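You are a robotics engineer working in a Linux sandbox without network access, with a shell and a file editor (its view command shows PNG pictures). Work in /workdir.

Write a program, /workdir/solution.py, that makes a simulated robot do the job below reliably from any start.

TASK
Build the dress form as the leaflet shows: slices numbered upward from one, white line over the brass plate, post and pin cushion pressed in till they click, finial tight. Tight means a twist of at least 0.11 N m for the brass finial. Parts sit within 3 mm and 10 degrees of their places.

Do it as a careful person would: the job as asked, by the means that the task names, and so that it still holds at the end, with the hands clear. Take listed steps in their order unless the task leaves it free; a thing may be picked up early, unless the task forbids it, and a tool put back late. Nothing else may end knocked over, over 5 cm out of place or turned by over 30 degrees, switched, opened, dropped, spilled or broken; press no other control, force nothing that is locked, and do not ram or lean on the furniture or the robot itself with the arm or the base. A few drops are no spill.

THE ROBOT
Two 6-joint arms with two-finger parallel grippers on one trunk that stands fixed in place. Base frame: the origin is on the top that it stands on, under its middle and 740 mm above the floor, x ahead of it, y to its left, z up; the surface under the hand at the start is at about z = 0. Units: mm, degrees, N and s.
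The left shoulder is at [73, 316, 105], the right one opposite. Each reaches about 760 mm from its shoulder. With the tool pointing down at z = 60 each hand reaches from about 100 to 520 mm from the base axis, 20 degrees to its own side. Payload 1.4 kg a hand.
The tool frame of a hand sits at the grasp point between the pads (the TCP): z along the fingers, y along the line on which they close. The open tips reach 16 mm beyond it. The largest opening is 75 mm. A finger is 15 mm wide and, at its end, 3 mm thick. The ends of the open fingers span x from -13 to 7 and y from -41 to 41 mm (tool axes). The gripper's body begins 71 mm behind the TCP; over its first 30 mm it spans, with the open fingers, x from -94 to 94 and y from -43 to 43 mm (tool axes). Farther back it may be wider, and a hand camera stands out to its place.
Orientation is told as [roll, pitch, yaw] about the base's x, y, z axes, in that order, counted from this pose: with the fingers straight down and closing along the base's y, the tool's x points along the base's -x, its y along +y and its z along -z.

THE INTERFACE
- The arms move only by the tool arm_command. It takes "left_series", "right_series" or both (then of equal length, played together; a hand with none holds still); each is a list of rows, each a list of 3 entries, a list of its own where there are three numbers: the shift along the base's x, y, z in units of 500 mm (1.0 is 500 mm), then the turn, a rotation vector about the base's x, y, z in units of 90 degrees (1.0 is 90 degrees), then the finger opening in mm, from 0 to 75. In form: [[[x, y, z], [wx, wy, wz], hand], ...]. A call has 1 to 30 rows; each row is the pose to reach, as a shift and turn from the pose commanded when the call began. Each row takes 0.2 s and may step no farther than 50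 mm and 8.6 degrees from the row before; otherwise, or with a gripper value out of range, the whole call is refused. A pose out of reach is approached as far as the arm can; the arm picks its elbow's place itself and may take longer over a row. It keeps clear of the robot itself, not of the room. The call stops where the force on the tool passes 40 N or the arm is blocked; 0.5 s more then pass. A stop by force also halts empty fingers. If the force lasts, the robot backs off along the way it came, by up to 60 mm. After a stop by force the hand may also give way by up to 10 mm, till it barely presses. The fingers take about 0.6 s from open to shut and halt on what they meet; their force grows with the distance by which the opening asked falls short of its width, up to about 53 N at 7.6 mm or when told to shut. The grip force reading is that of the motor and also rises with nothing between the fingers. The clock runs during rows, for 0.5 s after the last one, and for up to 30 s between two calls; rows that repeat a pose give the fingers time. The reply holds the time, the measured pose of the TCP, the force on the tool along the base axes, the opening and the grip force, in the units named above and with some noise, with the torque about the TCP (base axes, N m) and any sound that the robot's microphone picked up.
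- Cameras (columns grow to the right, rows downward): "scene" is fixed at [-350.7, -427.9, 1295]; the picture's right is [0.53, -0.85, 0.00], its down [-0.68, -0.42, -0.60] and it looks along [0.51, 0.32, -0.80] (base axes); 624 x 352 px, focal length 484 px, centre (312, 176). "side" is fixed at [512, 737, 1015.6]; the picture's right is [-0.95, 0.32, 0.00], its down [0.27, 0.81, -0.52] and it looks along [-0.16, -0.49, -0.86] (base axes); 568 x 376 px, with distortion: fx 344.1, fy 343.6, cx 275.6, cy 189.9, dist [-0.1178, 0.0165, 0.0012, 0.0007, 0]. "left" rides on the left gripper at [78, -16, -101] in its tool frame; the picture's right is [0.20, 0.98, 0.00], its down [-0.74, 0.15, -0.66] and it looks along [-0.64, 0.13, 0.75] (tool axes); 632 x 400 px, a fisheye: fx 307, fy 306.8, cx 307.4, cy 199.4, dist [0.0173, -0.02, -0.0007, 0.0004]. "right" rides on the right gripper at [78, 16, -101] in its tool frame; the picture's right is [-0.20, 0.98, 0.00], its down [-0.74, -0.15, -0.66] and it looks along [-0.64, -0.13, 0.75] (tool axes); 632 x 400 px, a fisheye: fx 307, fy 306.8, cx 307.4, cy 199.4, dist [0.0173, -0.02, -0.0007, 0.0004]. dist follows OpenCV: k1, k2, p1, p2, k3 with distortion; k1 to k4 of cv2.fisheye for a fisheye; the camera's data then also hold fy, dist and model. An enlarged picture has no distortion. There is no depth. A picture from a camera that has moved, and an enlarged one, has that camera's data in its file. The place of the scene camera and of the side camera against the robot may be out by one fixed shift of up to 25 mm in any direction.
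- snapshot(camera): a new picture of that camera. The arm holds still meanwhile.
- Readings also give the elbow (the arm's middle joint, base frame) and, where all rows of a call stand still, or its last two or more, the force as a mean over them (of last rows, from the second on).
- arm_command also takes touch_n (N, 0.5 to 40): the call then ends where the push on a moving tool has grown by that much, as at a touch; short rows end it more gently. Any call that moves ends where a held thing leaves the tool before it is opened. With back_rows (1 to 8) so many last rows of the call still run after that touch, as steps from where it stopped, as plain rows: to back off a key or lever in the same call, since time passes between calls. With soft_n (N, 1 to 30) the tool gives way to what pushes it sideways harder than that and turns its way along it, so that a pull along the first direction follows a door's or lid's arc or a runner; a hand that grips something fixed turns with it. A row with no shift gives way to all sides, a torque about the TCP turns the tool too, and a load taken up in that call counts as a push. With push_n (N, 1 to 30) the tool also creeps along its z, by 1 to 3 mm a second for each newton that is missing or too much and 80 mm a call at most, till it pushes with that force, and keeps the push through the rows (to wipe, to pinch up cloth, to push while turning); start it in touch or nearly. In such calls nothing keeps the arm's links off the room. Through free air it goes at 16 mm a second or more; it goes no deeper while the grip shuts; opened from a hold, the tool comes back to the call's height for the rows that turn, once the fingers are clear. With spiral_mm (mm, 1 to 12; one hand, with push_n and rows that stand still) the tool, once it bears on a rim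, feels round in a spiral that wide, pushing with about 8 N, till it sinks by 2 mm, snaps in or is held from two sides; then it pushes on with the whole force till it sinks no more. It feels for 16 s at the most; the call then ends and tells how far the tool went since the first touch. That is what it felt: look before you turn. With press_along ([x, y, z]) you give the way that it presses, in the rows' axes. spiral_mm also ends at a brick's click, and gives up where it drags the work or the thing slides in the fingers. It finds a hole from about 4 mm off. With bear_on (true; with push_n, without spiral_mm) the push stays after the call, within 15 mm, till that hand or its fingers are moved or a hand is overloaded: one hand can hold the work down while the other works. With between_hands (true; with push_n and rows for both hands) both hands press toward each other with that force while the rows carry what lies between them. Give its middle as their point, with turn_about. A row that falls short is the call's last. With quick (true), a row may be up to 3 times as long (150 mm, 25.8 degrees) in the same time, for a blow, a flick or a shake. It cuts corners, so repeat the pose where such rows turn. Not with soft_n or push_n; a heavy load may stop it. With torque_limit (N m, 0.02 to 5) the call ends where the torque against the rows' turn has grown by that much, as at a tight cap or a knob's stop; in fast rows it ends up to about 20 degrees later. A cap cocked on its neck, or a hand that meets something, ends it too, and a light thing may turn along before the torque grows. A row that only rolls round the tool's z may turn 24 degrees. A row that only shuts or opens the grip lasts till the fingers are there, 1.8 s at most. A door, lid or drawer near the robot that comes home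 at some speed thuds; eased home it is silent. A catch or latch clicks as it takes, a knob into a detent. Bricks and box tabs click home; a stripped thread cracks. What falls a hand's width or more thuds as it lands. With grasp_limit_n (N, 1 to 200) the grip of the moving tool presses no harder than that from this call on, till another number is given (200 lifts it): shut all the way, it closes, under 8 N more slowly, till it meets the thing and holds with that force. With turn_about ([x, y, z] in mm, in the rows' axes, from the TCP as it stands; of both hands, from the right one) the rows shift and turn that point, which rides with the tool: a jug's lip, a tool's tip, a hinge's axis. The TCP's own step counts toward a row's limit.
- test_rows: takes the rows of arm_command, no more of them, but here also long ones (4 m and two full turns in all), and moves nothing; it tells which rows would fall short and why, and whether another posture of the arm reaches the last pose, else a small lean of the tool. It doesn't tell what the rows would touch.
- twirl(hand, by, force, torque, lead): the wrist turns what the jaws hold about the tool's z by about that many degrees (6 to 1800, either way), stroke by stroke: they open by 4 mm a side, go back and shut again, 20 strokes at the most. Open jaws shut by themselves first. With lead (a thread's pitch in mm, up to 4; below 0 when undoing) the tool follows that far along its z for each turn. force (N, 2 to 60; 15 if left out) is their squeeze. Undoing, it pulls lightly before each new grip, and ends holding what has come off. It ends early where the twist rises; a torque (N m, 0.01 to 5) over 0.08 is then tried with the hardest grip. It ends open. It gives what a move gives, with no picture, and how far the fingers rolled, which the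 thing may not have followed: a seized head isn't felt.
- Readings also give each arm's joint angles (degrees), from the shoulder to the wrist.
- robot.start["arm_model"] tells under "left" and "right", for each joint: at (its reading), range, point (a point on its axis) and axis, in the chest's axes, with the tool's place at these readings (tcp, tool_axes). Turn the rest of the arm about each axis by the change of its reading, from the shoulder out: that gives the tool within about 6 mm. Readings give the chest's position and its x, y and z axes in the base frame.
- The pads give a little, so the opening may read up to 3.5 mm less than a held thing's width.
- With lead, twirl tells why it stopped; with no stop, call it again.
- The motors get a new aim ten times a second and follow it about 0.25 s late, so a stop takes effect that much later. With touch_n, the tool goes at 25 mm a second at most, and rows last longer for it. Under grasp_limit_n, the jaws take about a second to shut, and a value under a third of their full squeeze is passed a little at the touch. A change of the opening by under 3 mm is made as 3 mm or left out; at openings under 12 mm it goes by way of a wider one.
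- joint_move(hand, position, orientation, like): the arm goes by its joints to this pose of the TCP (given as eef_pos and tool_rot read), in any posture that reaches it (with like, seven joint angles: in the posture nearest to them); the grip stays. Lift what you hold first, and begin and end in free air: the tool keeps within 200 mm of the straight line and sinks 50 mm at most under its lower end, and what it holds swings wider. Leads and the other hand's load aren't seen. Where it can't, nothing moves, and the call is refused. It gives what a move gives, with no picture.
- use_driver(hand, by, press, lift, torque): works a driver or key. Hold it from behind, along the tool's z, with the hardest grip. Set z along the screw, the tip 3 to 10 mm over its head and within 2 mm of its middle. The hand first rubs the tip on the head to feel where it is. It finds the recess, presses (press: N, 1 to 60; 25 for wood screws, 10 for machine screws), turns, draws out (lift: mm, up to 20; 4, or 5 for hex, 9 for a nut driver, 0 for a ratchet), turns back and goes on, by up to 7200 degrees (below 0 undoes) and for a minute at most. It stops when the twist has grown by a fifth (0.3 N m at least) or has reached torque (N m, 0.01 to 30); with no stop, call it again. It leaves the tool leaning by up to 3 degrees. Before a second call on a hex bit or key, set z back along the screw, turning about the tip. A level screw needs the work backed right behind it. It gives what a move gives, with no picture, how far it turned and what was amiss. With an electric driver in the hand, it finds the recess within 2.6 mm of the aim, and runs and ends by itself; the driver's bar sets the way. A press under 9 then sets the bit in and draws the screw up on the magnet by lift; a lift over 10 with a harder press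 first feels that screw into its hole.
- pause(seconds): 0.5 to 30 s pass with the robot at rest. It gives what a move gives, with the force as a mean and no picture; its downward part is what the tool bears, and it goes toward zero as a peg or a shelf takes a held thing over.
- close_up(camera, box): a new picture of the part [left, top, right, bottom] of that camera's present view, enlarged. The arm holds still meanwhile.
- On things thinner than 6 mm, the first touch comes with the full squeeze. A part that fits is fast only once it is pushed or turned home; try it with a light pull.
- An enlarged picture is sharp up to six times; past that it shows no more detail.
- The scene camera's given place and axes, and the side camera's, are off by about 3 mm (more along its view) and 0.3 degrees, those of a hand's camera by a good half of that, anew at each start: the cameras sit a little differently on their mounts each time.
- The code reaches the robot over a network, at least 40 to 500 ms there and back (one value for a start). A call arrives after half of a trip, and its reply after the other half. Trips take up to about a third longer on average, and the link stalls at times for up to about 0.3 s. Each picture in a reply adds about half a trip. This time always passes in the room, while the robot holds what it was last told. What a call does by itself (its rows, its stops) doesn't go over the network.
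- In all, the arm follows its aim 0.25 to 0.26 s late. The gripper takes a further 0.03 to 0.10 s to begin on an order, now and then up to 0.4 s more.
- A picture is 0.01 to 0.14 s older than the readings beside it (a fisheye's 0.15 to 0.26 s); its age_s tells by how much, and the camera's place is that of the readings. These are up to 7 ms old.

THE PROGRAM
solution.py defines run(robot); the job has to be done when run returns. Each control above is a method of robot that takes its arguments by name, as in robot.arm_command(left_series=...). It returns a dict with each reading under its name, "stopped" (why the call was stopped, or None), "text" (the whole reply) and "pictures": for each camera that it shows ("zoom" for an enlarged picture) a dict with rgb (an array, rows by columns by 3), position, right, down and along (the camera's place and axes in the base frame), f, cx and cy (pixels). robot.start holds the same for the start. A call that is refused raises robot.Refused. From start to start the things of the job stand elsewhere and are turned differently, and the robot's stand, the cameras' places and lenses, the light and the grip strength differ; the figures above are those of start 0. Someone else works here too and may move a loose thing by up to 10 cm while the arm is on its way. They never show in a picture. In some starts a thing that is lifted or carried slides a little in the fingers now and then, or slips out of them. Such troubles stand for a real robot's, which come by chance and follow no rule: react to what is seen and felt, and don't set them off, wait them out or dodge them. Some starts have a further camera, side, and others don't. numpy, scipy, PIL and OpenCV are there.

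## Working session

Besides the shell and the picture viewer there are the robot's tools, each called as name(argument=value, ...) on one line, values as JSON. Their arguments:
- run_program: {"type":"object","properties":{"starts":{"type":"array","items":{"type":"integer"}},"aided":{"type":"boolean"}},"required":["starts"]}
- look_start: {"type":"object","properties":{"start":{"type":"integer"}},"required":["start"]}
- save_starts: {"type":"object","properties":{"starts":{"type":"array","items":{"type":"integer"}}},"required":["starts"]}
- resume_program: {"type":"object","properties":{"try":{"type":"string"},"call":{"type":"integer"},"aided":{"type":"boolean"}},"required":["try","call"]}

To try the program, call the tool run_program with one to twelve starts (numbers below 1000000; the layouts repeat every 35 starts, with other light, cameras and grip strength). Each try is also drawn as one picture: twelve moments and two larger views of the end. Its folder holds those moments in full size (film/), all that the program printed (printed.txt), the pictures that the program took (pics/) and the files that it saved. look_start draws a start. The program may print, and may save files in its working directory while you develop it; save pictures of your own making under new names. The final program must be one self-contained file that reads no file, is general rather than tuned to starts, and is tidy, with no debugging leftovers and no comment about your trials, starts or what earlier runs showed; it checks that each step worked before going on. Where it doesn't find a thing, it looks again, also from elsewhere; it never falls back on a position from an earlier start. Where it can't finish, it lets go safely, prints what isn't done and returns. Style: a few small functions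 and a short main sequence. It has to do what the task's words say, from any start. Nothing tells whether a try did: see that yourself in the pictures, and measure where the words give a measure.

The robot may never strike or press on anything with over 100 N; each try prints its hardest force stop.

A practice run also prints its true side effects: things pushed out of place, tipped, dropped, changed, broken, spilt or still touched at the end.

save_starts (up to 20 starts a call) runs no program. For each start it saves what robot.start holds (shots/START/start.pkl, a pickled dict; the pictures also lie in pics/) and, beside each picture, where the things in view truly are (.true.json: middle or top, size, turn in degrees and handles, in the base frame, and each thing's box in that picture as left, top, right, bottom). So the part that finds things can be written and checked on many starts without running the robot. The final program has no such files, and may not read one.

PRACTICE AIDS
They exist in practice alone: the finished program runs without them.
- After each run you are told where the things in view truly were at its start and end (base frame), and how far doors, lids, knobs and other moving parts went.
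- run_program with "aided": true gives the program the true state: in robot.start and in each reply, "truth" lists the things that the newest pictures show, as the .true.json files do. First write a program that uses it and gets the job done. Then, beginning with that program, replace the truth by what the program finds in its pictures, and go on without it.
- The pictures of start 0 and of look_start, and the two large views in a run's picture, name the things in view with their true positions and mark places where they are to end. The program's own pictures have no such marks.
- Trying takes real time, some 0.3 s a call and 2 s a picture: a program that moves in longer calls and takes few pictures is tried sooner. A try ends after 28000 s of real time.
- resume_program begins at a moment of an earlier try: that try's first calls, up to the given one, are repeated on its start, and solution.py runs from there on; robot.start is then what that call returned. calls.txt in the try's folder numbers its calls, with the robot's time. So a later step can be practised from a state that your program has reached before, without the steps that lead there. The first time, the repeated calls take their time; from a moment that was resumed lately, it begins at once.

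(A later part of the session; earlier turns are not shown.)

```bash
cd /workdir && cat src/f_things.py src/g_bench.py src/h_table.py
```

```text
# ---------------------------------------------------------------- the kit
# A part's origin is on its axis, in its bottom face; a slice's x runs along its white line.
# The base's origin is on the socket's axis, on top of the plate; the brass plate lies toward its -x.

SECTIONS = [(23, 27, 40), (25, 29, 42), (25, 29, 42), (24.5, 26.5, 39.5), (23, 22, 35), (21, 19, 30), (22, 19, 30.5),
            (25, 21, 33), (32, 22, 36), (30, 23, 38), (23, 23, 41), (17.5, 19, 42), (15.5, 16.5, 26)]
SLICE, HOLE, PLATE, SOCKET, POST, SHOULDER_AT, BOARD = 13.0, 5.27, 10.0, 23.0, 258.0, 243.2, 8.0
PIN, BOARD_SIZE, LEAFLET = np.array([0.0, -56.0, 0.0]), np.array([300.0, 290.0]), 420
NUMERALS = [  # the print on the labels, 16 x 16 dots each
    "00c001c007c007c001c001c001c001c001c001c001c001c001c001c001c000c0",
    "03c007e00ff00e700e700e70007000e001e001c00380078007000ff00ff00ff0",
    "038007e00fe00e700e7000f001e001e000e000700e700e700ef00fe007e00000",
    "01e003e003e003e007e007e006e006e00ee00ee00ef00ff00ff000e000e00060",
    "07e00fe00fe00e000e800fe00ff00e70007000700e700e700ef00fe007e00000",
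    "07001f801fc039c039c038003f803f803fc039c039c039c039c01f9c1f9c0000",
    "0ff00ff00ff000f000e000e001c001c003c00380038003800780070007000700",
    "038007e00ff00e700e700ff007e007e00ff00e700e700e700ff007e007e00000",
    "06001f803fc039c039c039c039c03fc01fc00dc001c039c039c03f9c1f9c0000",
    "0c701cfc7dfc7dde1dce1dce1dce1dce1dce1dce1dce1dce1dde1dfc1cfc0000",
    "06180e383ef83ef80e380e380e380e380e380e380e380e380e380e380e380618",
    "1c783cfc7dfe7dce1dce1dce1c0e1c1c1c3c1c381c701ce01ce01dfe1dfe19fe"]


@dataclass(eq=False)
class Thing:
    name: str
    shape: np.ndarray                 # edge samples
    solid: np.ndarray                 # points on its surface
    waist: float = 0.0                # the height at which it is pinched
    depth: float = 0.0                # how far the fingertips may reach below that
    seat: np.ndarray = None           # its place in the base's frame
    discs: list = field(default_factory=list)
    number: int = 0
    rests: tuple = (0,)               # the angles at which its axis can lean on a level floor
    tint: tuple = None                # its brightness, redness and yellowness against the boards
    pose: np.ndarray = None
    mounted: bool = False
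    hints: list = field(default_factory=list)      # places where it may be while its pose is unknown
    tried: list = field(default_factory=list)      # the grasps by which it has been taken

    def lose(self, *hints):
        self.pose, self.hints = None, [hint * [1, 1, 0] for hint in hints]

    @property
    def height(self):
        return self.solid[:, 2].max()

    @property
    def points(self):
        return apply(self.pose, self.solid)

    @property
    def middle(self):
        return apply(self.pose, UP * self.height / 2)

    @property
    def radius(self):
        return norm(self.solid - UP * self.height / 2).max()


def skin(outlines):
    return np.concatenate([outline[::3] for outline in outlines])


def label_of(number):
    """Middle and half size of a slice's label."""
    return np.array([0, -(SECTIONS[number][2] + 6) / 2, SLICE]), 7.57 if number == 12 else 9.07


def hole_and_line(front):
    line = edge([(front, 2.13, SLICE), (7.35, 2.13, SLICE), (7.35, -2.13, SLICE), (front, -2.13, SLICE)], bright=1)
    return np.concatenate([patch((-HOLE, HOLE), (-HOLE, HOLE), SLICE, -1), line])


def any_slice():
    """What all slices have in common."""
    sides = [edge([(9 * side, -20 - 4 * side, SLICE), (9 * side, -20 + 4 * side, SLICE)], bright=1, step=1) for side in (-1, 1)]
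    return Thing("slice", np.concatenate([hole_and_line(20), *sides]), skin([oval(z, 23, 23, 36) for z in (0, SLICE)]))


def body_slice(number):
    outlines = [oval(z, *SECTIONS[k], power=2.3) for z, k in ((0, number - 1), (SLICE, number))]
    (_, y, _), half = label_of(number)
    marks = [hole_and_line(SECTIONS[number][0] - 0.5), patch((-half, half), (y - half, y + half), SLICE, 1)]
    return Thing(f"slice {number}", np.concatenate([loft(outlines), *marks]), skin(outlines), 7, 6.2,
                 flat(UP * (SOCKET + 39 + SLICE * (number - 1)), 180), number=number)


def turned_part(name, profile, waist, depth, seat, hole=True, **more):
    outlines = [oval(z, radius) for radius, z in profile]
    bore = [rim(oval(profile[-1][1] - 0.8, 7.5), UP, UP, -1), rim(oval(0.8, 7.5), -UP, -UP)] if hole else []
    return Thing(name, np.concatenate([loft(outlines), *bore]), skin(outlines[::1 + len(outlines) // 8]),
                 waist, depth, frame(at=seat), **more)


def dome(radius, z, height):
    return [(radius * np.cos(a), z + height * np.sin(a)) for a in np.radians(np.arange(5, 90, 5))]


def square_loft(profile):
    """The edges of a square column whose half width and height follow a profile."""
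    rows, turns = [], rot(np.arange(4)[:, None] * UP * 90)
    faces = [-UP, *(unit(np.array([z - y, 0, a - b])) for (a, y), (b, z) in zip(profile, profile[1:])), UP]
    for turn, next_turn in zip(turns, np.roll(turns, -1, 0)):
        for (a, y), (b, z), face in zip(profile, profile[1:], faces[1:]):
            rows.append(edge([turn @ (a, a, y), turn @ (b, b, z)], turn @ face, next_turn @ face, step=1.0))
        for (a, z), below, above in zip(profile, faces, faces[1:]):
            rows.append(edge([turn @ (a, -a, z), turn @ (a, a, z)], turn @ below, turn @ above, step=1.0))
    return np.concatenate(rows)


def square_post():
    tip = loft([oval(z, radius) for radius, z in ((2.8, SHOULDER_AT + 4), (2.8, POST - 1.6), (1.8, POST))])
    bar = square_loft([(3.7, 0), (5, 1.3), (5, SHOULDER_AT), (3.1, SHOULDER_AT + 2.9)])
    near_an_end = np.abs(bar[:, 2] - SHOULDER_AT / 2) > SHOULDER_AT / 2 - 14
    shape = [bar[near_an_end | (bar[:, 2] % 6 < 1)], tip[tip[:, 2] > SHOULDER_AT + 4]]
    solid = np.concatenate([filled(box((-5, 5), (-5, 5), (0, SHOULDER_AT)), 11), [UP * POST]])
    return Thing("post", np.concatenate(shape), solid, 125, 9, frame())


def base_plate():
    corners = [(35, 55), (-35, 55), (-35, -55), (35, -55)]
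    outline = np.concatenate([(x, y, 0) + 25 * toward(90 * k + np.arange(0.0, 91, 15)) for k, (x, y) in enumerate(corners)])
    pin = loft([oval(z, radius)[::3] + PIN for radius, z in ((3.9, 0), (3.9, 10.5), (2.9, 11.5))])
    shape = [square_loft([(15.9, 0), (15.9, SOCKET)]), patch((-5.1, 5.1), (-5.1, 5.1), SOCKET, -1, 0.8),
             patch((-50.7, -32.6), (-27.9, 27.9), 0.3, 1), pin]
    return Thing("base", np.concatenate(shape), outline, 15, 10, frame())


def tray():
    """A board on which parts lie."""
    corners = box(*np.outer(BOARD_SIZE, [-0.5, 0.5]), (0, BOARD))
    ring = corners[[0, 1, 1, 0, 0], [0, 0, 1, 1, 0]]
    shape = [edge([a[k], b[k]], unit(np.cross(b[k] - a[k], UP)), face, step=6) for a, b in zip(ring, ring[1:]) for k, face in enumerate((-UP, UP))]
    return Thing("board", np.concatenate(shape), corners.reshape(-1, 3))


def kit():
    """The loose things, in the leaflet's order."""
    top = SOCKET + 39 + 12 * SLICE
    cushion = turned_part("pin cushion", [(18, 0), (18, 14), *dome(18.2, 14, 15.6)], 8, 7, PIN, hole=False,
                          rests=(0, 90), tint=(-0.15, 0.5, -0.28))
    cushion.shape = np.concatenate([cushion.shape, rim(oval(14, 18.1), oval(0, 1), oval(0, 1))])
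    return [cushion,
            square_post(),
            turned_part("collar", [(15, 0.6), (15, 8.2), (14.2, 9)], 5, 4.2, UP * SOCKET, tint=(0.05, 0, 0.47)),
            turned_part("stem", [(13, 0), (15, 4), (15, 12), (14, 16), (11.5, 19), (22, 25), (22, 30)], 27.5, 9, UP * (SOCKET + 9),
                        discs=[(25, 21.9), (12, 14.7), (4, 14.7)], rests=(0, 72, 180), tint=(-0.25, 0.05, -0.06)),
            *map(body_slice, range(1, 13)),
            turned_part("neck", [(14, 0.8), (14, 17), (13, 18)], 10, 8, UP * top, rests=(0, 90), tint=(0.27, -0.17, -0.14)),
            turned_part("neck ring", [(16, 0.8), (16, 6.5), (14.5, 8)], 4.5, 3.7, UP * (top + 18), tint=(-0.13, 0.05, -0.07)),
            turned_part("finial", [(12, 0), (12, 17), *dome(12, 17, 12.5)], 11, 7, UP * (top + 26), hole=False,
                        rests=(0, 90), tint=(0.05, 0.02, 0.57))]


MARKS = any_slice()


# ---------------------------------------------------------------- the table

class Bench:
    """What is known of the table: its floor, what stands on it for good, the kit and the arms."""

    def __init__(self, robot):
        self.arms = [Arm(robot, "left"), Arm(robot, "right")]
        self.base, self.parts = base_plate(), kit()
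        self.cushion, self.post, self.finial = self.parts[0], self.parts[1], self.parts[-1]
        self.centre = self.wood = self.sheet = None
        self.pictures, self.rng = [], np.random.default_rng(0)
        self.floor = Ground()
        self.fixed = Ground(40 + 2 * np.maximum(0, Ground.PLACES[..., 0] - 480))

    def other(self, arm):
        return self.arms[arm is self.arms[0]]

    def nearest(self, point):
        return min(self.arms, key=lambda arm: norm(point - arm.foot))

    def footing(self):
        """The floor with the base's plate."""
        return self.floor if self.base.pose is None else self.floor.with_solid(self.base.points)

    def stand(self):
        """Heights of the robot's own stand and of the fixed things."""
        ground = self.fixed.with_points(np.array([[0, 0, 900.0]]), 38).with_points(np.array([[0, 0, 130.0]]), 62)
        for arm in self.arms:
            ground = ground.with_points(np.array([arm.foot + UP * 110]), 40)
            ground = ground.with_solid(arm.foot + box((-52, 52), (-117, 117), (0, 26)).reshape(-1, 3))
        return ground

    def things(self, *without):
        """The same with the base and the parts that are not in a hand."""
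        ground = self.stand()
        if self.base.pose is not None and self.base not in without:
            ground = ground.with_solid(apply(self.base.pose, box((-16, 16), (-16, 16), (0, SOCKET)).reshape(-1, 3)))
        for part in self.parts:
            if part.pose is not None and part not in without and all(part is not arm.load for arm in self.arms):
                ground = ground.with_solid(part.points)
        return ground

    def room(self, arm, *without, alone=False):
        other, ground = self.other(arm), self.things(*without)
        if not alone:
            ground = ground.with_points(other.points, 16)
        return Room(arm, self.footing(), ground)

    def move(self, arm, pose):
        """Takes an arm to a pose; the other one makes way where it has to."""
        other = self.other(arm)
        if not other.load and self.room(arm).margin(pose, arm.gap) < self.room(arm, alone=True).margin(pose, arm.gap):
            self.park(other)
        try:
            travel(self.room(arm), pose)
        except Failed as failure:
            if other.load or "stopped" in str(failure):
                raise
            self.park(other)
            travel(self.room(arm), pose)

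    def park(self, arm):
        """Folds an arm back, toward its own side as far as there is room."""
        poses = np.array([tool(arm.foot + 120 * toward(arm.side * a) + UP * 170, arm.side * a, 15) for a in (30, 15, 0, -15, -30)])
        pose = poses[self.room(arm, alone=True).margin(poses, arm.gap).argmax()]
        if apart(arm.pose, pose)[0] > 15:
            travel(self.room(arm), pose)

    def set_base(self, pose):
        self.base.pose = pose
        for part in self.parts:
            if part.mounted:
                part.pose = pose @ part.seat


# ---------------------------------------------------------------- mapping the table

def tones(colours):
    """Brightness, redness and yellowness of logarithmic colours."""
    red, green, blue = np.moveaxis(colours, -1, 0)
    return np.stack([0.6 * green, red - green, green - blue], -1)


def overhead(pictures, places):
    """Tones at places: the median of the pictures that see them best; nan where none does."""
    layers, merits = [], []
    for picture in pictures:
        pixels, away = picture.project(places), picture.eye - places
        layers.append(picture.colours(pixels, picture.smoothed(1)))
        merits.append((picture.shows(pixels) * away[..., 2] / norm(away) ** 2).astype(np.float32))
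    best = np.argsort(merits, 0)[-5:]
    hidden = np.take_along_axis(np.array(merits), best, 0) <= 0
    layers = np.ma.array(np.take_along_axis(np.array(layers), best[..., None], 0), mask=np.stack([hidden] * 3, -1))
    return tones(np.ma.median(layers, 0).filled(np.nan))


def inside(points, xs, ys):
    return (points[..., 0] > xs[0]) & (points[..., 0] < xs[1]) & (points[..., 1] > ys[0]) & (points[..., 1] < ys[1])


def pattern_places(images, places, pattern, turns, count, allowed=True):
    """Level poses at which a pattern of weighted rectangles (weight, xs, ys) answers images of places best."""
    cell = norm(places[0][1, 0] - places[0][0, 0])
    reach = int(max(np.hypot(np.abs(xs).max(), np.abs(ys).max()) for _, xs, ys in pattern) / cell)
    grid = np.moveaxis(np.indices((2 * reach + 1,) * 2) - reach, 0, -1) * cell
    masks = [[weight * inside(grid @ rot(UP * turn)[:2, :2], xs, ys) for weight, xs, ys in pattern] for turn in turns]
    kernels = [sum(mask / np.count_nonzero(mask) for mask in group) for group in masks]
    images = [np.nan_to_num(image, nan=np.nanmedian(image)).astype(np.float32) for image in images]
    answers = np.array([cv2.filter2D(image, -1, kernel) * allowed for image in images for kernel in kernels])
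    best, (layer, turn) = answers.max(0), np.divmod(answers.argmax(0), len(turns))
    peaks = sorted(map(tuple, np.argwhere((best == ndimage.maximum_filter(best, reach)) & (best > 0))), key=lambda peak: -best[peak])
    return [flat(places[layer[peak]][peak], turns[turn[peak]]) for peak in peaks[:count]]


def best_views(pictures, point, count):
    away = np.array([picture.eye for picture in pictures]) - point
    merit = [picture.shows(picture.project(point)) for picture in pictures] * away[:, 2] / norm(away) ** 2
    return [pictures[i] for i in np.argsort(-merit)[:count] if merit[i] > 0]


def find_boards(pictures):
    """Poses of the two boards; they are redder than what is around them."""
    places = np.dstack([Ground.PLACES, np.full(Ground.SHAPE, BOARD)])[::2, ::2]
    board, (x, y) = tray(), BOARD_SIZE / 2
    pattern = [(1, (-x, x), (-y, y)), (-1, (-x - 30, x + 30), (-y - 30, y + 30))]
    fits = []
    for pose in pattern_places([overhead(pictures, places)[..., 1].clip(-0.15, 0.2)], [places], pattern, range(-44, 46, 2), 4):
        views = best_views(pictures, pose[:3, 3], 12)
        fit = locate(Guess(board, shifted(pose, -BOARD * UP), views, (3, 3, 6, 1, 1, 1)), step=2.5)
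        fits.append(locate(Guess(board, fit.pose, views, (2, 2, 2, 1, 1, 1))))
    fits = sorted(fits, key=lambda fit: -fit.score)
    trace("boards", [round(fit.score, 2) for fit in fits])
    if len(fits) < 2 or fits[1].score < 0.3:
        raise Failed("the boards are not seen")
    return np.array([fit.pose for fit in fits[:2]])


def level(bench, pictures, points):
    """Moves the frame so that a nearly level plane through some points comes to z = 0. Returns that move."""
    x, y, z = np.linalg.lstsq(points * [1, 1, 0] + UP, points[:, 2], rcond=None)[0]
    move = frame(rot(np.degrees([-y, x, 0]))) @ frame(at=-z * UP)
    for arm in bench.arms:
        arm.stand = move @ arm.stand
    for thing in [*pictures, *(thing for thing in [bench.base, *bench.parts] if thing.pose is not None)]:
        thing.pose = move @ thing.pose
    return move


def leaflet_heights(pictures, points):
    """Heights of the leaflet: the leaning plane with most of the high landmarks, as wide as it is bright."""
    high = points[points[:, 2] > 50]
    if len(high) < 20:
        raise Failed("the leaflet is not seen")
    triples = high[np.random.default_rng(0).integers(len(high), size=(300, 3))]
    normals = unit(np.cross(triples[:, 1] - triples[:, 0], triples[:, 2] - triples[:, 0]))
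    near = np.abs(high @ normals.T - np.sum(normals * triples[:, 0], 1)) < 4 * norm(normals) - 1e-3
    sheet = high[near[:, near.sum(0).argmax()]]
    centre, normal = sheet.mean(0), np.linalg.svd(sheet - sheet.mean(0), full_matrices=False)[2][2]
    across = unit(np.cross(normal, UP))
    upward, steps = np.cross(across, normal), np.mean(np.percentile(sheet @ across, [1, 99])) + np.arange(-45, 46 + LEAFLET) - LEAFLET / 2
    strip = centre + (steps - centre @ across)[:, None, None] * across + (np.arange(10, 50, 3) - centre[2])[:, None] * upward / upward[2]
    rises = np.nan_to_num(ndimage.gaussian_filter1d(overhead(pictures, strip)[..., 0], 2, 0, 1)).mean(1)
    middle = steps[np.argmax(rises[:-LEAFLET] - rises[LEAFLET:])] + LEAFLET / 2
    trace("leaflet", np.round([len(sheet), middle - steps.mean(), np.max(rises[:-LEAFLET] - rises[LEAFLET:]) * 100]))
    heights = centre @ normal / normal[2] - Ground.PLACES @ normal[:2] / normal[2]
    return np.clip(heights, 0, 275) * (np.abs(Ground.PLACES @ across[:2] - middle) < LEAFLET / 2 + 2)


def map_table(bench, pictures, points):
    """Levels the frame on the table and maps the boards, the leaflet, the cloths and the walls."""
    boards = find_boards(pictures)
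    move = level(bench, pictures, apply(boards, tray().solid[::2]).reshape(-1, 3))
    boards, bench.floor = [flat(pose[:3, 3] * [1, 1, 0], heading(pose[:3, 0])) for pose in move @ boards], Ground()
    for pose in boards:
        bench.floor = bench.floor.with_solid(apply(pose, tray().solid))
    image, wood = overhead(pictures, bench.floor.surface[::2, ::2]).repeat(2, 0).repeat(2, 1), bench.floor.heights > 0
    bench.centre, bench.wood = np.mean(boards, 0)[:3, 3], np.nanmedian(image[wood], 0)
    mat = np.nanmedian(image[(bench.floor.grown(60).heights > 0) & ~wood, 1])
    redness = (image[..., 1] - mat) / (bench.wood[1] - mat)
    regions, _ = ndimage.label(Ground(redness < 0.25).opened(16).heights + bench.floor.grown(130).heights)
    local = apply(inv(boards[0]), bench.floor.surface)
    (_, right), (back, left) = np.percentile(local[regions == regions[wood][0], :2], [0.02, 99.98], 0)
    feet = apply(inv(boards[0]), [arm.foot for arm in bench.arms])[:, 1]
    walls = ~inside(local, (-np.inf, back - 12), (min(right + 12, feet.min() - 115), max(left - 12, feet.max() + 115)))
    cloths = Ground((redness > 0.5) & (bench.floor.grown(12).heights == 0)).opened(36).grown(10).heights
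    leaflet = Ground(leaflet_heights(pictures, apply(move, points)))
    bench.sheet = leaflet.surface[(leaflet.heights > 25) & (leaflet.heights < 275)][::13]
    bench.fixed = Ground(np.max([900 * walls, 45 * cloths, leaflet.heights], 0))
```

```bash
cd /workdir && cat src/h_ufind.py src/h_view.py
```

```text
# ---------------------------------------------------------------- finding the kit

def isolation(image, radius, but):
    """How much each cell differs from those at a radius from it, in all but so many of twelve directions."""
    centre = cv2.GaussianBlur(image, None, radius / 5 / Ground.CELL)
    around = np.rint(toward(np.arange(0.0, 360, 30))[:, :2] * radius / Ground.CELL).astype(int)
    return np.nan_to_num(np.sort([norm(centre - np.roll(centre, offset, (0, 1))) for offset in around], 0)[but])


def grounded(part, pose, floor):
    """A pose raised or lowered till the part touches the floor."""
    points = apply(pose, part.solid)
    return shifted(pose, UP * np.max(floor.at(points) - points[:, 2]))


def postures(part, middle, floor, rest, yaws):
    """Ways in which a part may rest with its middle over a point; on a step in the floor it may also lean."""
    around = toward(np.arange(0.0, 360, 15))
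    uphill = floor.at(middle + np.array([0.5, 1])[:, None, None] * part.radius * around).sum(0) @ around
    leans = np.arange(0, np.degrees(np.arctan2(BOARD, 0.6 * part.radius)), 8) if norm(uphill) > 1 else [0]
    turns = [rot(angle * unit(np.cross(uphill, UP))) @ rot(UP * yaw) @ rot([0, rest, 0]) for angle in leans for yaw in yaws]
    poses = [grounded(part, frame(turn, middle) @ frame(at=-UP * part.height / 2), floor) for turn in turns]
    return poses + [shifted(pose, -BOARD * UP) for pose in poses[:len(yaws)] if len(leans) > 1]


def print_match(part, pose, pictures):
    """How well a slice's number matches what the pictures show in the place of its label."""
    middle, half = label_of(part.number)
    dots = np.pad(np.unpackbits(np.frombuffer(bytes.fromhex(NUMERALS[part.number - 1]), np.uint8)).reshape(16, 16), 1)
    grid = middle + np.pad(np.moveaxis(np.indices((24, 24)), 0, -1) - 11.5, ((0, 0), (0, 0), (0, 1))) * half / 10
    matches = []
    for picture in pictures:
        grain = norm(apply(pose, middle) - picture.eye) / picture.focal[0]
        seen = picture.colours(picture.project(apply(pose, grid))).mean(2)
        ink = cv2.GaussianBlur(dots.astype(np.float32), None, 0.3 + 0.7 * grain)
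        matches.append(cv2.matchTemplate(seen, -ink, cv2.TM_CCOEFF_NORMED).max())
    return float(np.mean(matches))


def unlike(bench, part, tone):
    """How far a tone is from a part's own; about 1 is usual."""
    return norm((tone - bench.wood - part.tint) / (np.array([0.22, 0.12, 0.17]) + 0.15 * np.abs(part.tint)))


def merit(bench, part, fit, pictures):
    """How plainly a fit shows that very part, by its edges and its number or colour."""
    if part.number:
        return fit.score + print_match(part, fit.pose, pictures) - 0.75
    if part.tint is None:
        return fit.score
    points = apply(fit.pose, 0.8 * part.solid + 0.1 * part.height * UP)
    tone = np.median([tones(picture.colours(picture.project(points), picture.smoothed(1))) for picture in pictures], (0, 1))
    return fit.score - 0.15 * max(0, unlike(bench, part, tone) - 1.2)


class Search:
    """Looks for things around a point, in pictures taken from several sides."""

    def __init__(self, bench, pictures, centre, reach, enough):
        self.bench, self.pictures, self.enough = bench, [picture.without([bench.sheet]) for picture in pictures], enough
        self.found = {part: 1.0 for part in bench.parts if part.pose is not None}
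        (top, bottom), (left, right) = Ground.cells(centre + np.outer([-1, 1], [reach, reach, 0]))
        area = Ground().surface[max(top, 40):min(bottom, 430), left:right]
        self.places, self.open = [area + height * UP for height in (12, 20, 29)], bench.stand().at(area) < 1
        self.layers = [overhead(self.pictures, places) for places in self.places]
        self.brightness = [np.nan_to_num(layer[..., 0], nan=bench.wood[0]) for layer in self.layers]

    def fit(self, thing, poses, spread, count=4):
        """The best fit of a thing near any of some poses: its merit, the thing and its pose."""
        middles = [flat(apply(pose, UP * thing.height / 2), heading(pose[:3, 2])) for pose in poses]
        views = best_views(self.pictures, middles[0][:3, 3], count)
        if len(views) < 2:
            return -1.0, thing, poses[0]
        guesses = [Guess(thing, pose, views, spread, middle) for pose, middle in zip(poses, middles)]
        fit = locate(*guesses, tries=2 + len(poses) // 12, step=1.5)
        return merit(self.bench, thing, fit, views), thing, fit.pose

    def pattern(self, images, pattern, turns, count):
        return pattern_places(images, self.places, pattern, turns, count, self.open)

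    def taken(self, point):
        return any(norm((part.points - point)[:, :2]).min() < 6 or norm((part.middle - point)[:2]) < 0.55 * part.radius
                   for part in self.found if part.radius < 60)

    def accept(self, fits):
        """Gives things their poses, the plainest first and one to a place."""
        for value, thing, pose in sorted(fits, key=lambda fit: -fit[0]):
            middle = apply(pose, UP * thing.height / 2)
            if value > 0.25 and thing not in self.found and (thing.radius > 60 or not self.taken(middle)):
                if value > self.enough:
                    thing.pose, self.found[thing] = pose, value
                elif all(norm((middle - hint)[:2]) > 80 for hint in thing.hints):
                    thing.hints.append(middle * [1, 1, 0])

    def base(self):
        brass = self.pattern([self.layers[0][..., 2]], [(1, (-9, 9), (-28, 28)), (-1, (-18, 18), (-37, 37))], range(0, 180, 4), 4)
        poses = [pose @ flat((0, 0, PLATE - pose[2, 3]), turn) @ flat((42, 0, 0)) for pose in brass for turn in (0, 180)]
        return [self.fit(self.bench.base, [pose], (3, 3, 1, 0.2, 0.2, 3), 6) for pose in poses]

    def post(self):
        post, floor, fits = self.bench.post, self.bench.footing(), []
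        for places, image in zip(self.places, self.brightness):
            bar = [(1, (-125, 125), (-4, 4)), (-1, (-125, 125), (-14, 14))]
            for middle in pattern_places([ndimage.white_tophat(image, 9).clip(0, 0.2)], [places], bar, range(0, 180, 2), 2, self.open):
                poses = [middle @ frame(rot(UP * turn) @ rot([0, 90, 0]), -5 * UP) @ frame(at=-UP * 126) for turn in (0, 180)]
                fits += [self.fit(post, [pose], (5, 2.5, 1.5, 1, 1, 1), 6) for pose in poses]
        return fits

    def slices(self, parts):
        marks = [(-1, (-5, 5), (-5, 5)), (0.7, (7, 18), (-2.5, 2.5)), (0.7, (-8, 8), (-25, -12)), (-0.4, (-16, 16), (-12, 14))]
        images = [(image - ndimage.median_filter(image, 15)).clip(-0.2, 0.2) for image in self.brightness[:2]]
        floor, fits = self.bench.footing(), []
        for pose in self.pattern(images, marks, range(0, 360, 10), 22):
            value, _, pose = self.fit(MARKS, postures(MARKS, pose[:3, 3], floor, 0, [heading(pose[:3, 0])]), (3, 3, 3, 3, 3, 5))
            if value > 0.25:
                views = best_views(self.pictures, pose[:3, 3], 3)
                for part in sorted(parts, key=lambda part: -print_match(part, pose, views))[:3]:
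                    fits.append(self.fit(part, [pose], (1, 1, 1.5, 3, 3, 3)))
        return fits

    def spots(self):
        """Places where something stands out from the floor, with its tone there; the plainest first."""
        spots = []
        for places, layer in zip(self.places, self.layers):
            strength = np.maximum(isolation(layer, 11, 1), isolation(layer, 28, 1)) * self.open
            peaks = (strength == ndimage.maximum_filter(strength, 13)) & (strength > 0.15)
            spots += zip(strength[peaks], places[peaks], cv2.medianBlur(cv2.medianBlur(layer, 5), 5)[peaks])
        return [spot[1:] for spot in sorted(spots, key=lambda spot: -spot[0])]

    def anywhere(self, part, spots, rests):
        """Fits of a part, resting in any of some ways, at the spots that may be it."""
        floor, tried, fits = self.bench.footing(), [], []
        for point, tone in spots:
            fresh = not self.taken(point) and all(norm(point - other) > 10 for other in tried)
            if len(tried) < 20 and fresh and (part.number or unlike(self.bench, part, tone * [0, 1, 1] + (self.bench.wood + part.tint) * [1, 0, 0]) < 1.8):
                tried.append(point)
                for rest in rests:
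                    yaws = range(0, 360, 15) if part.number or rest % 180 else [0]
                    fits.append(self.fit(part, postures(part, point, floor, rest, yaws), (7, 7, 1, 3, 3, 4 if len(yaws) > 1 else 0.1), 3))
        return fits

    def take_stock(self):
        """Finds what it can of the things whose poses are unknown."""
        parts = [part for part in self.bench.parts if part.pose is None]
        if self.bench.base.pose is None:
            self.accept(self.base())
        if self.bench.post in parts:
            self.accept(self.post())
        if any(part.number for part in parts):
            self.accept(self.slices([part for part in parts if part.number]))
        spots = self.spots()
        self.accept([fit for part in parts if part.tint for fit in self.anywhere(part, spots, [0])])
        for part in parts:
            if self.found.get(part, 0) < self.enough + 0.1 and (part.number and part not in self.found or len(part.rests) > 1):
                known = [(self.found.pop(part), part, part.pose)] if part in self.found else []
                self.accept(known + self.anywhere(part, spots, part.rests[1:] or [0]))


# ---------------------------------------------------------------- looking

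def viewpoint(bench, arm, points, dislike):
    """Brings an arm's camera to where it sees some points; dislike rates the way from their middle to the eye."""
    point, body = np.mean(points, 0), bench.other(arm).points
    ways = np.array(list(itertools.product(range(0, 360, 12), range(-10, 51, 10), (170, 220, 280, 350, 430), (22, 38, 52))), float)
    ahead = arm.mount()[:3, 3] + ways[:, 2:3] * rot(-ways[:, 3:] * [0, 1, 0])[..., 2]
    poses = frame(rot(ways[:, :1] * UP) @ rot(-ways[:, 1:2] * [0, 1, 0]) @ DOWN, point) @ frame(at=-ahead)
    poses = np.concatenate([arm.pose[None], poses[np.isfinite(arm.joints_for(poses)[:, 0])]])
    cameras = poses @ arm.mount()
    sights, distances = unit(cameras[:, :3, 3] - point), norm(cameras[:, :3, 3] - point)
    lines = point + (cameras[:, None, :3, 3] - point) * np.linspace(0.1, 1, 30)[:, None]
    hidden = (bench.stand().at(lines) > lines[..., 2] + 8).any(1) | (unit(body[norm(body - point) > 60][::3] - point) @ sights.T > np.cos(0.2)).any(0)
    unseen = 1 - arm.fisheye.shows(arm.fisheye.pixels(apply(inv(cameras), np.array(points)))).mean(1)
    costs = dislike(sights, distances) + 5 * hidden + 10 * unseen + strain(arm, poses) + 0.6 * (np.arange(len(poses)) > 0)
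    room = Room(arm, Ground(bench.footing().heights + 45), bench.things().with_points(body, 25))
    for best in np.array_split(np.argsort(costs), 10):
        best = best[room.margin(poses[best], 75.0) >= 14]
        if len(best):
            arm.grip(75) if arm.gap < 75 else None
            return bench.move(arm, poses[best[0]]) if best[0] else None
    raise Failed(f"no place for the {arm.name} camera")


def around(point, radius):
    """A point and six others beside, over and under it."""
    return point + radius * np.concatenate([np.zeros((1, 3)), np.eye(3), -np.eye(3)])


def free_arm(bench, point):
    """The arm nearest to a point, with the other one out of its way."""
    arm = bench.nearest(point)
    bench.park(bench.other(arm))
    return arm


def look_around(bench, point, reach=150):
    """Searches the table around a point in enlarged pictures from four sides."""
    arm, pictures = free_arm(bench, point), []

    def dislike(sights, distances):
        alike = sum(np.exp(-norm(sights - unit(picture.eye - point)) / 0.3) for picture in pictures)
        return np.abs(distances - 330) / 100 + 4 * (1 - sights[:, 2]) + 5 * alike

    for _ in range(4):
        viewpoint(bench, arm, around(point, reach / 2) * [1, 1, 0], dislike)
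        pictures.append(arm.close_up(point, reach))
        trace("around", pictures[-1], part="base", at=point)
    search = Search(bench, pictures, point, reach, 0.42)
    known = set(search.found)
    search.take_stock()
    trace("found", point.round(), **{part.name: (round(value, 2), part.middle.round()) for part, value in search.found.items() if part not in known})


def seek(bench, thing):
    """Finds a thing whose pose is unknown: where it may be, and else all over the table."""
    tiles = [bench.centre + (x, y, 0) for x in (-230, -30, 170) for y in range(-500, 501, 200)]
    start, visited = (thing.hints or [bench.centre])[0], []
    while thing.pose is None and (thing.hints or tiles):
        point = (thing.hints or tiles).pop(0 if thing.hints else np.argmin(norm(tiles - start)))
        if all(norm(point - other) > 50 for other in visited):
            visited.append(point)
            look_around(bench, point)
    if thing.pose is None:
        raise Missing(f"the {thing.name} is nowhere to be seen")
    thing.hints = []


def examine_post(bench):
    """Measures the lying post by its two ends; where it lies high, it has two rests under it."""
    post = bench.post
    arm, ends = free_arm(bench, post.middle), apply(post.pose, np.outer([5, POST - 5], UP))
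    viewpoint(bench, arm, np.concatenate([around(end, 25) for end in ends]), lambda sights, distances: distances / 200 + 4 * (1 - sights[:, 2]))
    pictures, middle = [arm.close_up(end, 50) for end in ends], flat(post.middle, heading(post.pose[:3, 2]))
    fit = locate(*(Guess(post, turned(post.pose, UP * turn, post.middle), pictures, (12, 3, 1.5, 1, 1, 1), middle) for turn in (0, 180)), tries=4)
    trace("ends", pictures[0], part="post", pose=fit.pose, score=fit.score, was=post.pose, side=pictures[1])
    if fit.score < 0.42:
        post.lose(post.middle)
        raise Failed("the post is not where it was")
    post.pose = fit.pose
    for place in apply(post.pose, np.outer([50, 208], UP)):
        if place[2] - bench.floor.at(place) > 12:
            rest = box((-7, 7), (-14, 14), (-6, -5)).reshape(-1, 3)
            bench.fixed = bench.fixed.with_solid(apply(flat(place, heading(post.pose[:3, 2])), rest))


def tour(bench, views, middle=None):
    """Pictures from those views that have room and, if its middle is known, are over the work."""
    pictures = []
    for arm in bench.arms:
        for pose in view_poses(arm, views):
            if bench.room(arm, alone=True).margin(pose, arm.gap) > 0 and (middle is None or abs(pose[1, 3] - middle) < 520):
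                bench.move(arm, pose)
                pictures.append(arm.snapshot())
        bench.park(arm)
    return pictures


def survey(bench):
    """Calibrates the arms, maps the table and finds the kit."""
    pictures = bench.pictures = bench.pictures + tour(bench, INNER_VIEWS + bench.rng.normal(0, 3 * bool(bench.pictures), (1, 6)))
    points = calibrate(bench.arms, pictures)
    leaflet = points[(points[:, 2] > 50) & (points[:, 0] > 480)]
    pictures += tour(bench, OUTER_VIEWS, np.median(leaflet[:, 1]) if len(leaflet) else 0)
    map_table(bench, pictures, calibrate(bench.arms, pictures))
    search = Search(bench, pictures, bench.centre, 560, 0.34)
    search.take_stock()
    trace("stock", np.median(leaflet[:, 1]), **{thing.name: (round(value, 2), thing.middle.round(), round(lean(thing.pose))) for thing, value in search.found.items()})
    lying = [apply(part.pose, np.zeros(3)) for part in search.found if part.number and lean(part.pose) < 4]
    if len(lying) > 6:
        residue = np.array(lying) - bench.floor.at(np.array(lying))[:, None] * UP
        trace("residue", residue[:, 2].round(1))
        level(bench, pictures, residue[np.abs(residue[:, 2] - np.median(residue[:, 2])) < 4])
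```

```bash
cd /workdir && cat src/i_handle.py
```

```text
# ---------------------------------------------------------------- taking and leaving things

def pinch(point, azimuth, tilt, depth):
    """The hand's pose that has a point between its pads, with the fingertips at most so far below it."""
    sine, cosine = np.sin(np.radians(tilt)), max(0.1, np.cos(np.radians(tilt)))
    toward_edge = np.clip(tilt / 8, -4, 4) if depth < 8 else 0
    beyond = np.clip((depth - (7 - abs(toward_edge)) * abs(sine)) / cosine, 2, 10)
    return tool(point, azimuth, tilt) @ frame(at=(-toward_edge, 0, beyond - 16))


def hole_pinch(part, azimuth, tilt, side):
    """The hand's pose that has one fingertip's corner in a slice's hole and the other one outside its wall."""
    outward = toward(azimuth + 90 * side)
    bottom, top = (np.max(outline @ outward) for outline in np.split(part.solid, 2))
    ahead, down, _ = HOLE * toward(2 * tilt)
    corner = outward * (HOLE + top + (bottom - top) * down / SLICE) / 2 - ahead * toward(azimuth) + UP * (SLICE - down)
    return tool(corner, azimuth, tilt) @ frame(at=(-7, 0, -16))


def hover(hand, by=60.0):
    """The hand's pose drawn up and back from a grasp."""
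    return shifted(hand, by * unit(UP - hand[..., :3, 2]))


def taper(part, outward):
    """By what angle a slice's wall leans inward on the side that faces a direction."""
    bottom, top = (np.max(outward @ outline.T, -1) for outline in np.split(part.solid, 2))
    return np.degrees(np.arctan2(bottom - top, SLICE))


def wedge(part, grasp):
    """The angle by which a pinch on a slice has to rely on friction."""
    closing = grasp[..., :3, 1]
    outward = closing * np.sign(-inv(grasp)[..., 1, 3:])
    return np.where(by_hole(part, grasp), taper(part, outward), taper(part, closing) + taper(part, -closing)) / 2


def grasps(part):
    """Poses of the hand on a part, in the part's frame."""
    if part.name == "post":
        ways = itertools.product([UP * z for z in (95, 110, 125, 140)], range(0, 360, 90), [*range(-100, -55, 5), *range(60, 105, 5)])
    elif part.number:
        middle = (part.solid.min(0) + part.solid.max(0)) / 2 * [1, 0, 0]
        ways = itertools.product([middle + UP * (part.waist + up) for up in (0, 3)], range(0, 360, 90), range(-30, 55, 5))
        inner = itertools.product(range(0, 360, 90), range(25, 55, 5), (1, -1))
        found = np.array([pinch(*way, part.depth) for way in ways] + [hole_pinch(part, *way) for way in inner])
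        return found[(width(part, found) < 67) & (wedge(part, found) < np.where(by_hole(part, found), 10, 14))]
    else:
        tilts = range(-30, 55, 5) if lean(part.pose) < 45 else range(-130, 135, 10)
        ways = itertools.product([UP * (part.waist + up) for up in (0, 2)], range(0, 360, 15), tilts)
    return np.array([pinch(*way, part.depth) for way in ways])


def by_hole(part, grasp):
    return (np.abs(apply(inv(grasp), UP[None] * SLICE)[..., 0, 1]) > 8.5) & bool(part.number)


def width(part, grasp):
    beside = np.abs(apply(inv(grasp), UP[None] * SLICE)[..., 0, 1])
    return np.where(by_hole(part, grasp), 2 * (beside - HOLE), np.ptp(apply(inv(grasp), part.solid)[..., 1], axis=-1))


def opening(part, grasp):
    return float(min(75, np.max(width(part, grasp) + np.where(by_hole(part, grasp), 7, 12))))


def strain(arm, poses):
    """Grows as poses come near the ends of the arm's joints."""
    return np.nan_to_num((np.clip(1 - leeway(arm.joints_for(poses)) / 15, 0, 1) ** 2).sum(-1), nan=9)


def grasp_costs(room, part, hands, choices):
    """How awkward it is to take or leave a part with each of these poses of the hand; inf where it is barred."""
    margin = np.full(len(hands), -1.0)
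    widths = np.round(width(part, choices))
    for size in np.unique(widths):
        same = widths == size
        margin[same] = room.margin(hands[same], opening(part, choices[same]))
        for by in (20, 60):
            same &= margin > 0
            if same.any():
                margin[same] = np.minimum(margin[same], room.margin(hover(hands[same], by), opening(part, choices[same])))
    askew = np.abs(hands[:, 2, 1])
    return np.where(margin > 0, 8 / np.maximum(margin, 1) + strain(room.arm, hands) + strain(room.arm, hover(hands, 70)).clip(0, 2) + 3 * askew ** 2, np.inf)


def preference(part, choices, tilt):
    """Dislike of grasps for leaning otherwise than wished and for pinching a part away from its waist."""
    leaning = np.degrees(np.arctan2(-choices[:, 2, 0], -choices[:, 2, 2]))
    if part.name == "post":
        return np.abs(choices[:, 2, 3] + 6 * choices[:, 2, 2] - part.waist) / 30 + np.abs(np.abs(leaning) - 65) / 20
    shallow = apply(choices, [(7, 0, 16), (-7, 0, 16)])[..., 2].min(1) - part.waist + part.depth
    cost = np.abs(leaning - tilt) / 15 + np.clip(shallow, 0, 3) * (part.depth < 8) + 0.7 * (width(part, choices) > 59)
    if part.number:
        cost = np.where(by_hole(part, choices), 3 + np.abs(leaning - 42) / 10, cost) + np.maximum(wedge(part, choices), 0) ** 2 / 20
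    return cost


def worn(part, choices):
    """Dislike of grasps that are like those that have already failed."""
    return sum(0.7 * (apart(choices, grasp)[1] < 12) for grasp in part.tried)


def look_at(bench, arm, part):
    """Measures a part that lies on the table before the hand."""
    picture, was = arm.close_up(part.middle, part.radius + 12), part.pose
    if part is bench.post:
        guess = Guess(part, was, [picture], (4, 2, 2, 1, 1, 0.5), was @ frame(at=UP * part.waist))
    else:
        guess = Guess(part, was, [picture], (5, 5, 1.5, 2, 2, 5 if part.number or lean(was) > 45 else 0.1))
    fit = locate(guess)
    value = merit(bench, part, fit, [picture])
    trace("look", picture, part=part.name, pose=fit.pose, score=value, was=was)
    if value < (0.7 if part.number else 0.45):
        part.lose(part.middle)
        raise Failed(f"the {part.name} is not where it was")
    part.pose = fit.pose


def approach(arm, hand, hole):
    """Takes the open fingers from above to a grasp. Tells if they got there."""
    if hole:
        for _ in range(3):
            arm.settle(shifted(hand, 9 * UP))
            arm.line(shifted(hand, -2 * UP), step=3, rest=1)
            if abs((inv(hand) @ arm.pose)[1, 3]) < 1.8:
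                break
    else:
        arm.settle(hover(hand, 20))
        arm.line(hand, step=6, rest=1)
        if apart(arm.pose, hand)[0] < 4.5:
            arm.settle(hand, within=1, tries=2)
    trace("at", arm, off=(inv(hand) @ arm.pose)[:3, 3])
    return apart(arm.pose, hand)[0] < 4.5


def take(bench, arm, part, grasp):
    """Looks at a part from close by, grasps it and lifts it."""
    arm.grip(opening(part, grasp))
    bench.move(arm, hover(part.pose @ grasp))
    arm.settle(hover(part.pose @ grasp), within=2)
    look_at(bench, arm, part)
    hand, force = part.pose @ grasp, 200 if part in (bench.cushion, bench.post, bench.finial) else 20 if by_hole(part, grasp) else 30
    part.tried.append(grasp)
    if not (approach(arm, hand, by_hole(part, grasp)) and -6 < arm.grip(0, force) - width(part, grasp) < 3):
        arm.grip(opening(part, grasp))
        arm.line(hover(hand), rest=1)
        raise Failed(f"the fingers missed the {part.name}")
    trace("gripped", arm, want=width(part, grasp))
    arm.load, arm.held = part, inv(arm.pose) @ part.pose
    arm.held[1, 3] = inv(grasp)[1, 3]
    arm.line(hover(hand), rest=1)
    check_held(arm)


def held_guess(arm, pictures):
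    spread = (2.5, 0.7, 2.5, 1.5, 3, 1.5) if arm.load.name != "post" else (4, 0.5, 4, 0.7, 2, 0.7)
    return Guess(arm.load, arm.pose @ arm.held, pictures, spread, arm.pose @ frame(at=UP * 10))


def check_held(arm, picture=None):
    """Measures how the hand holds its load."""
    part, hand = arm.load, arm.pose
    picture = picture or arm.close_up(hand[:3, 3], min(part.radius + 8, 60))
    sideways = (0, 10, -10) if part.number else (0,)
    fit = locate_widely(held_guess(arm, [picture]), itertools.product(sideways, range(-30, 31, 10), sideways), (5, 2, 5, 5, 5, 5))
    trace("held", picture, part=part.name, pose=fit.pose, score=fit.score, was=hand @ arm.held)
    if fit.score < 0.35 or arm.empty:
        raise Failed(f"the {part.name} is not in the fingers as it should be")
    arm.held = inv(hand) @ fit.pose


def release(arm):
    """Opens the fingers and draws the hand back from what it held."""
    part, hand = arm.load, arm.pose
    part.pose, arm.load = hand @ arm.held, None
    arm.grip(opening(part, inv(arm.held)))
    arm.reckon()
    arm.line(hover(hand), step=10, rest=1)


def put(bench, arm, pose):
    """Sets the load down on the table."""
    part = arm.load
    bench.move(arm, hover(pose @ inv(arm.held)))
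    with contextlib.suppress(Failed):
        check_held(arm)
    hand = pose @ inv(arm.held)
    arm.settle(hover(hand, 15), within=1.5)
    arm.line(shifted(hand, -1.5 * UP), step=4, rest=1)
    trace("put", arm, off=(inv(hand) @ arm.pose)[:3, 3])
    release(arm)
    part.pose = pose
    look_at(bench, arm, part)


def free_spots(bench, part):
    """Level places on the table with room for a part, and how much room each has."""
    floor = bench.floor.with_solid(bench.base.points).heights
    step = cv2.morphologyEx(floor, cv2.MORPH_GRADIENT, np.ones((3, 3))) > 2
    taken = bench.things(part).with_solid(bench.base.points).heights > 0
    level, room = (cv2.distanceTransform((~mask).astype(np.uint8), cv2.DIST_L2, 5)[::8, ::8] * Ground.CELL for mask in (step, taken))
    good = (level > part.radius + 4) & (room > part.radius + 12) & (Ground.PLACES[::8, ::8, 0] > 90)
    return np.dstack([Ground.PLACES, floor])[::8, ::8][good], room[good] - part.radius


def restage(bench, part, builder, wanted):
    """Moves a part to where the building arm can take it by one of the wanted grasps, or at least toward there."""
    choices, rooms = grasps(part), {arm: bench.room(arm, part, alone=True) for arm in bench.arms}
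    costs = {arm: grasp_costs(rooms[arm], part, part.pose @ choices, choices) + preference(part, choices, 15) + worn(part, choices) for arm in bench.arms}
    picks = [(cost[i], arm, choices[i]) for arm, cost in costs.items() for i in np.argsort(cost)[:25] if np.isfinite(cost[i])]
    if not picks:
        raise Failed(f"no way to grasp the {part.name}")
    spots, room = free_spots(bench, part)
    away = norm((spots - builder.foot)[:, :2])
    order = np.abs(away - 340) / 150 + 40 / np.minimum(room, 80) + norm(spots - part.middle) / 400
    facing = heading(-wanted[0][:3, 0])
    plans = []
    for k in np.argsort(order)[:400]:
        if sum(cost < 50 for cost, *_ in plans) > 60:
            break
        for off in (0, 35, -35, 70, -70, 180):
            pose = flat(spots[k], heading(spots[k] - builder.foot) + off - facing)
            ways = [(cost, arm, grasp) for cost, arm, grasp in picks if arm.reaches([pose @ grasp, hover(pose @ grasp)])]
            after = min(50, grasp_costs(rooms[builder], part, pose @ wanted, wanted).min()) if ways else 50
            for cost, arm, grasp in sorted(ways, key=lambda way: way[0])[:3]:
                cost += grasp_costs(rooms[arm], part, (pose @ grasp)[None], grasp[None])[0]
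                plans += [(cost + after + order[k] + abs(off) / 70, arm, grasp, pose)] if np.isfinite(cost) else []
    if not plans:
        raise Failed(f"no place for the {part.name}")
    _, arm, grasp, pose = min(plans, key=lambda plan: plan[0])
    trace("restage", arm, part=part.name, to=pose[:3, 3], cost=_)
    take(bench, arm, part, grasp)
    put(bench, arm, pose)
    part.tried.pop()
```

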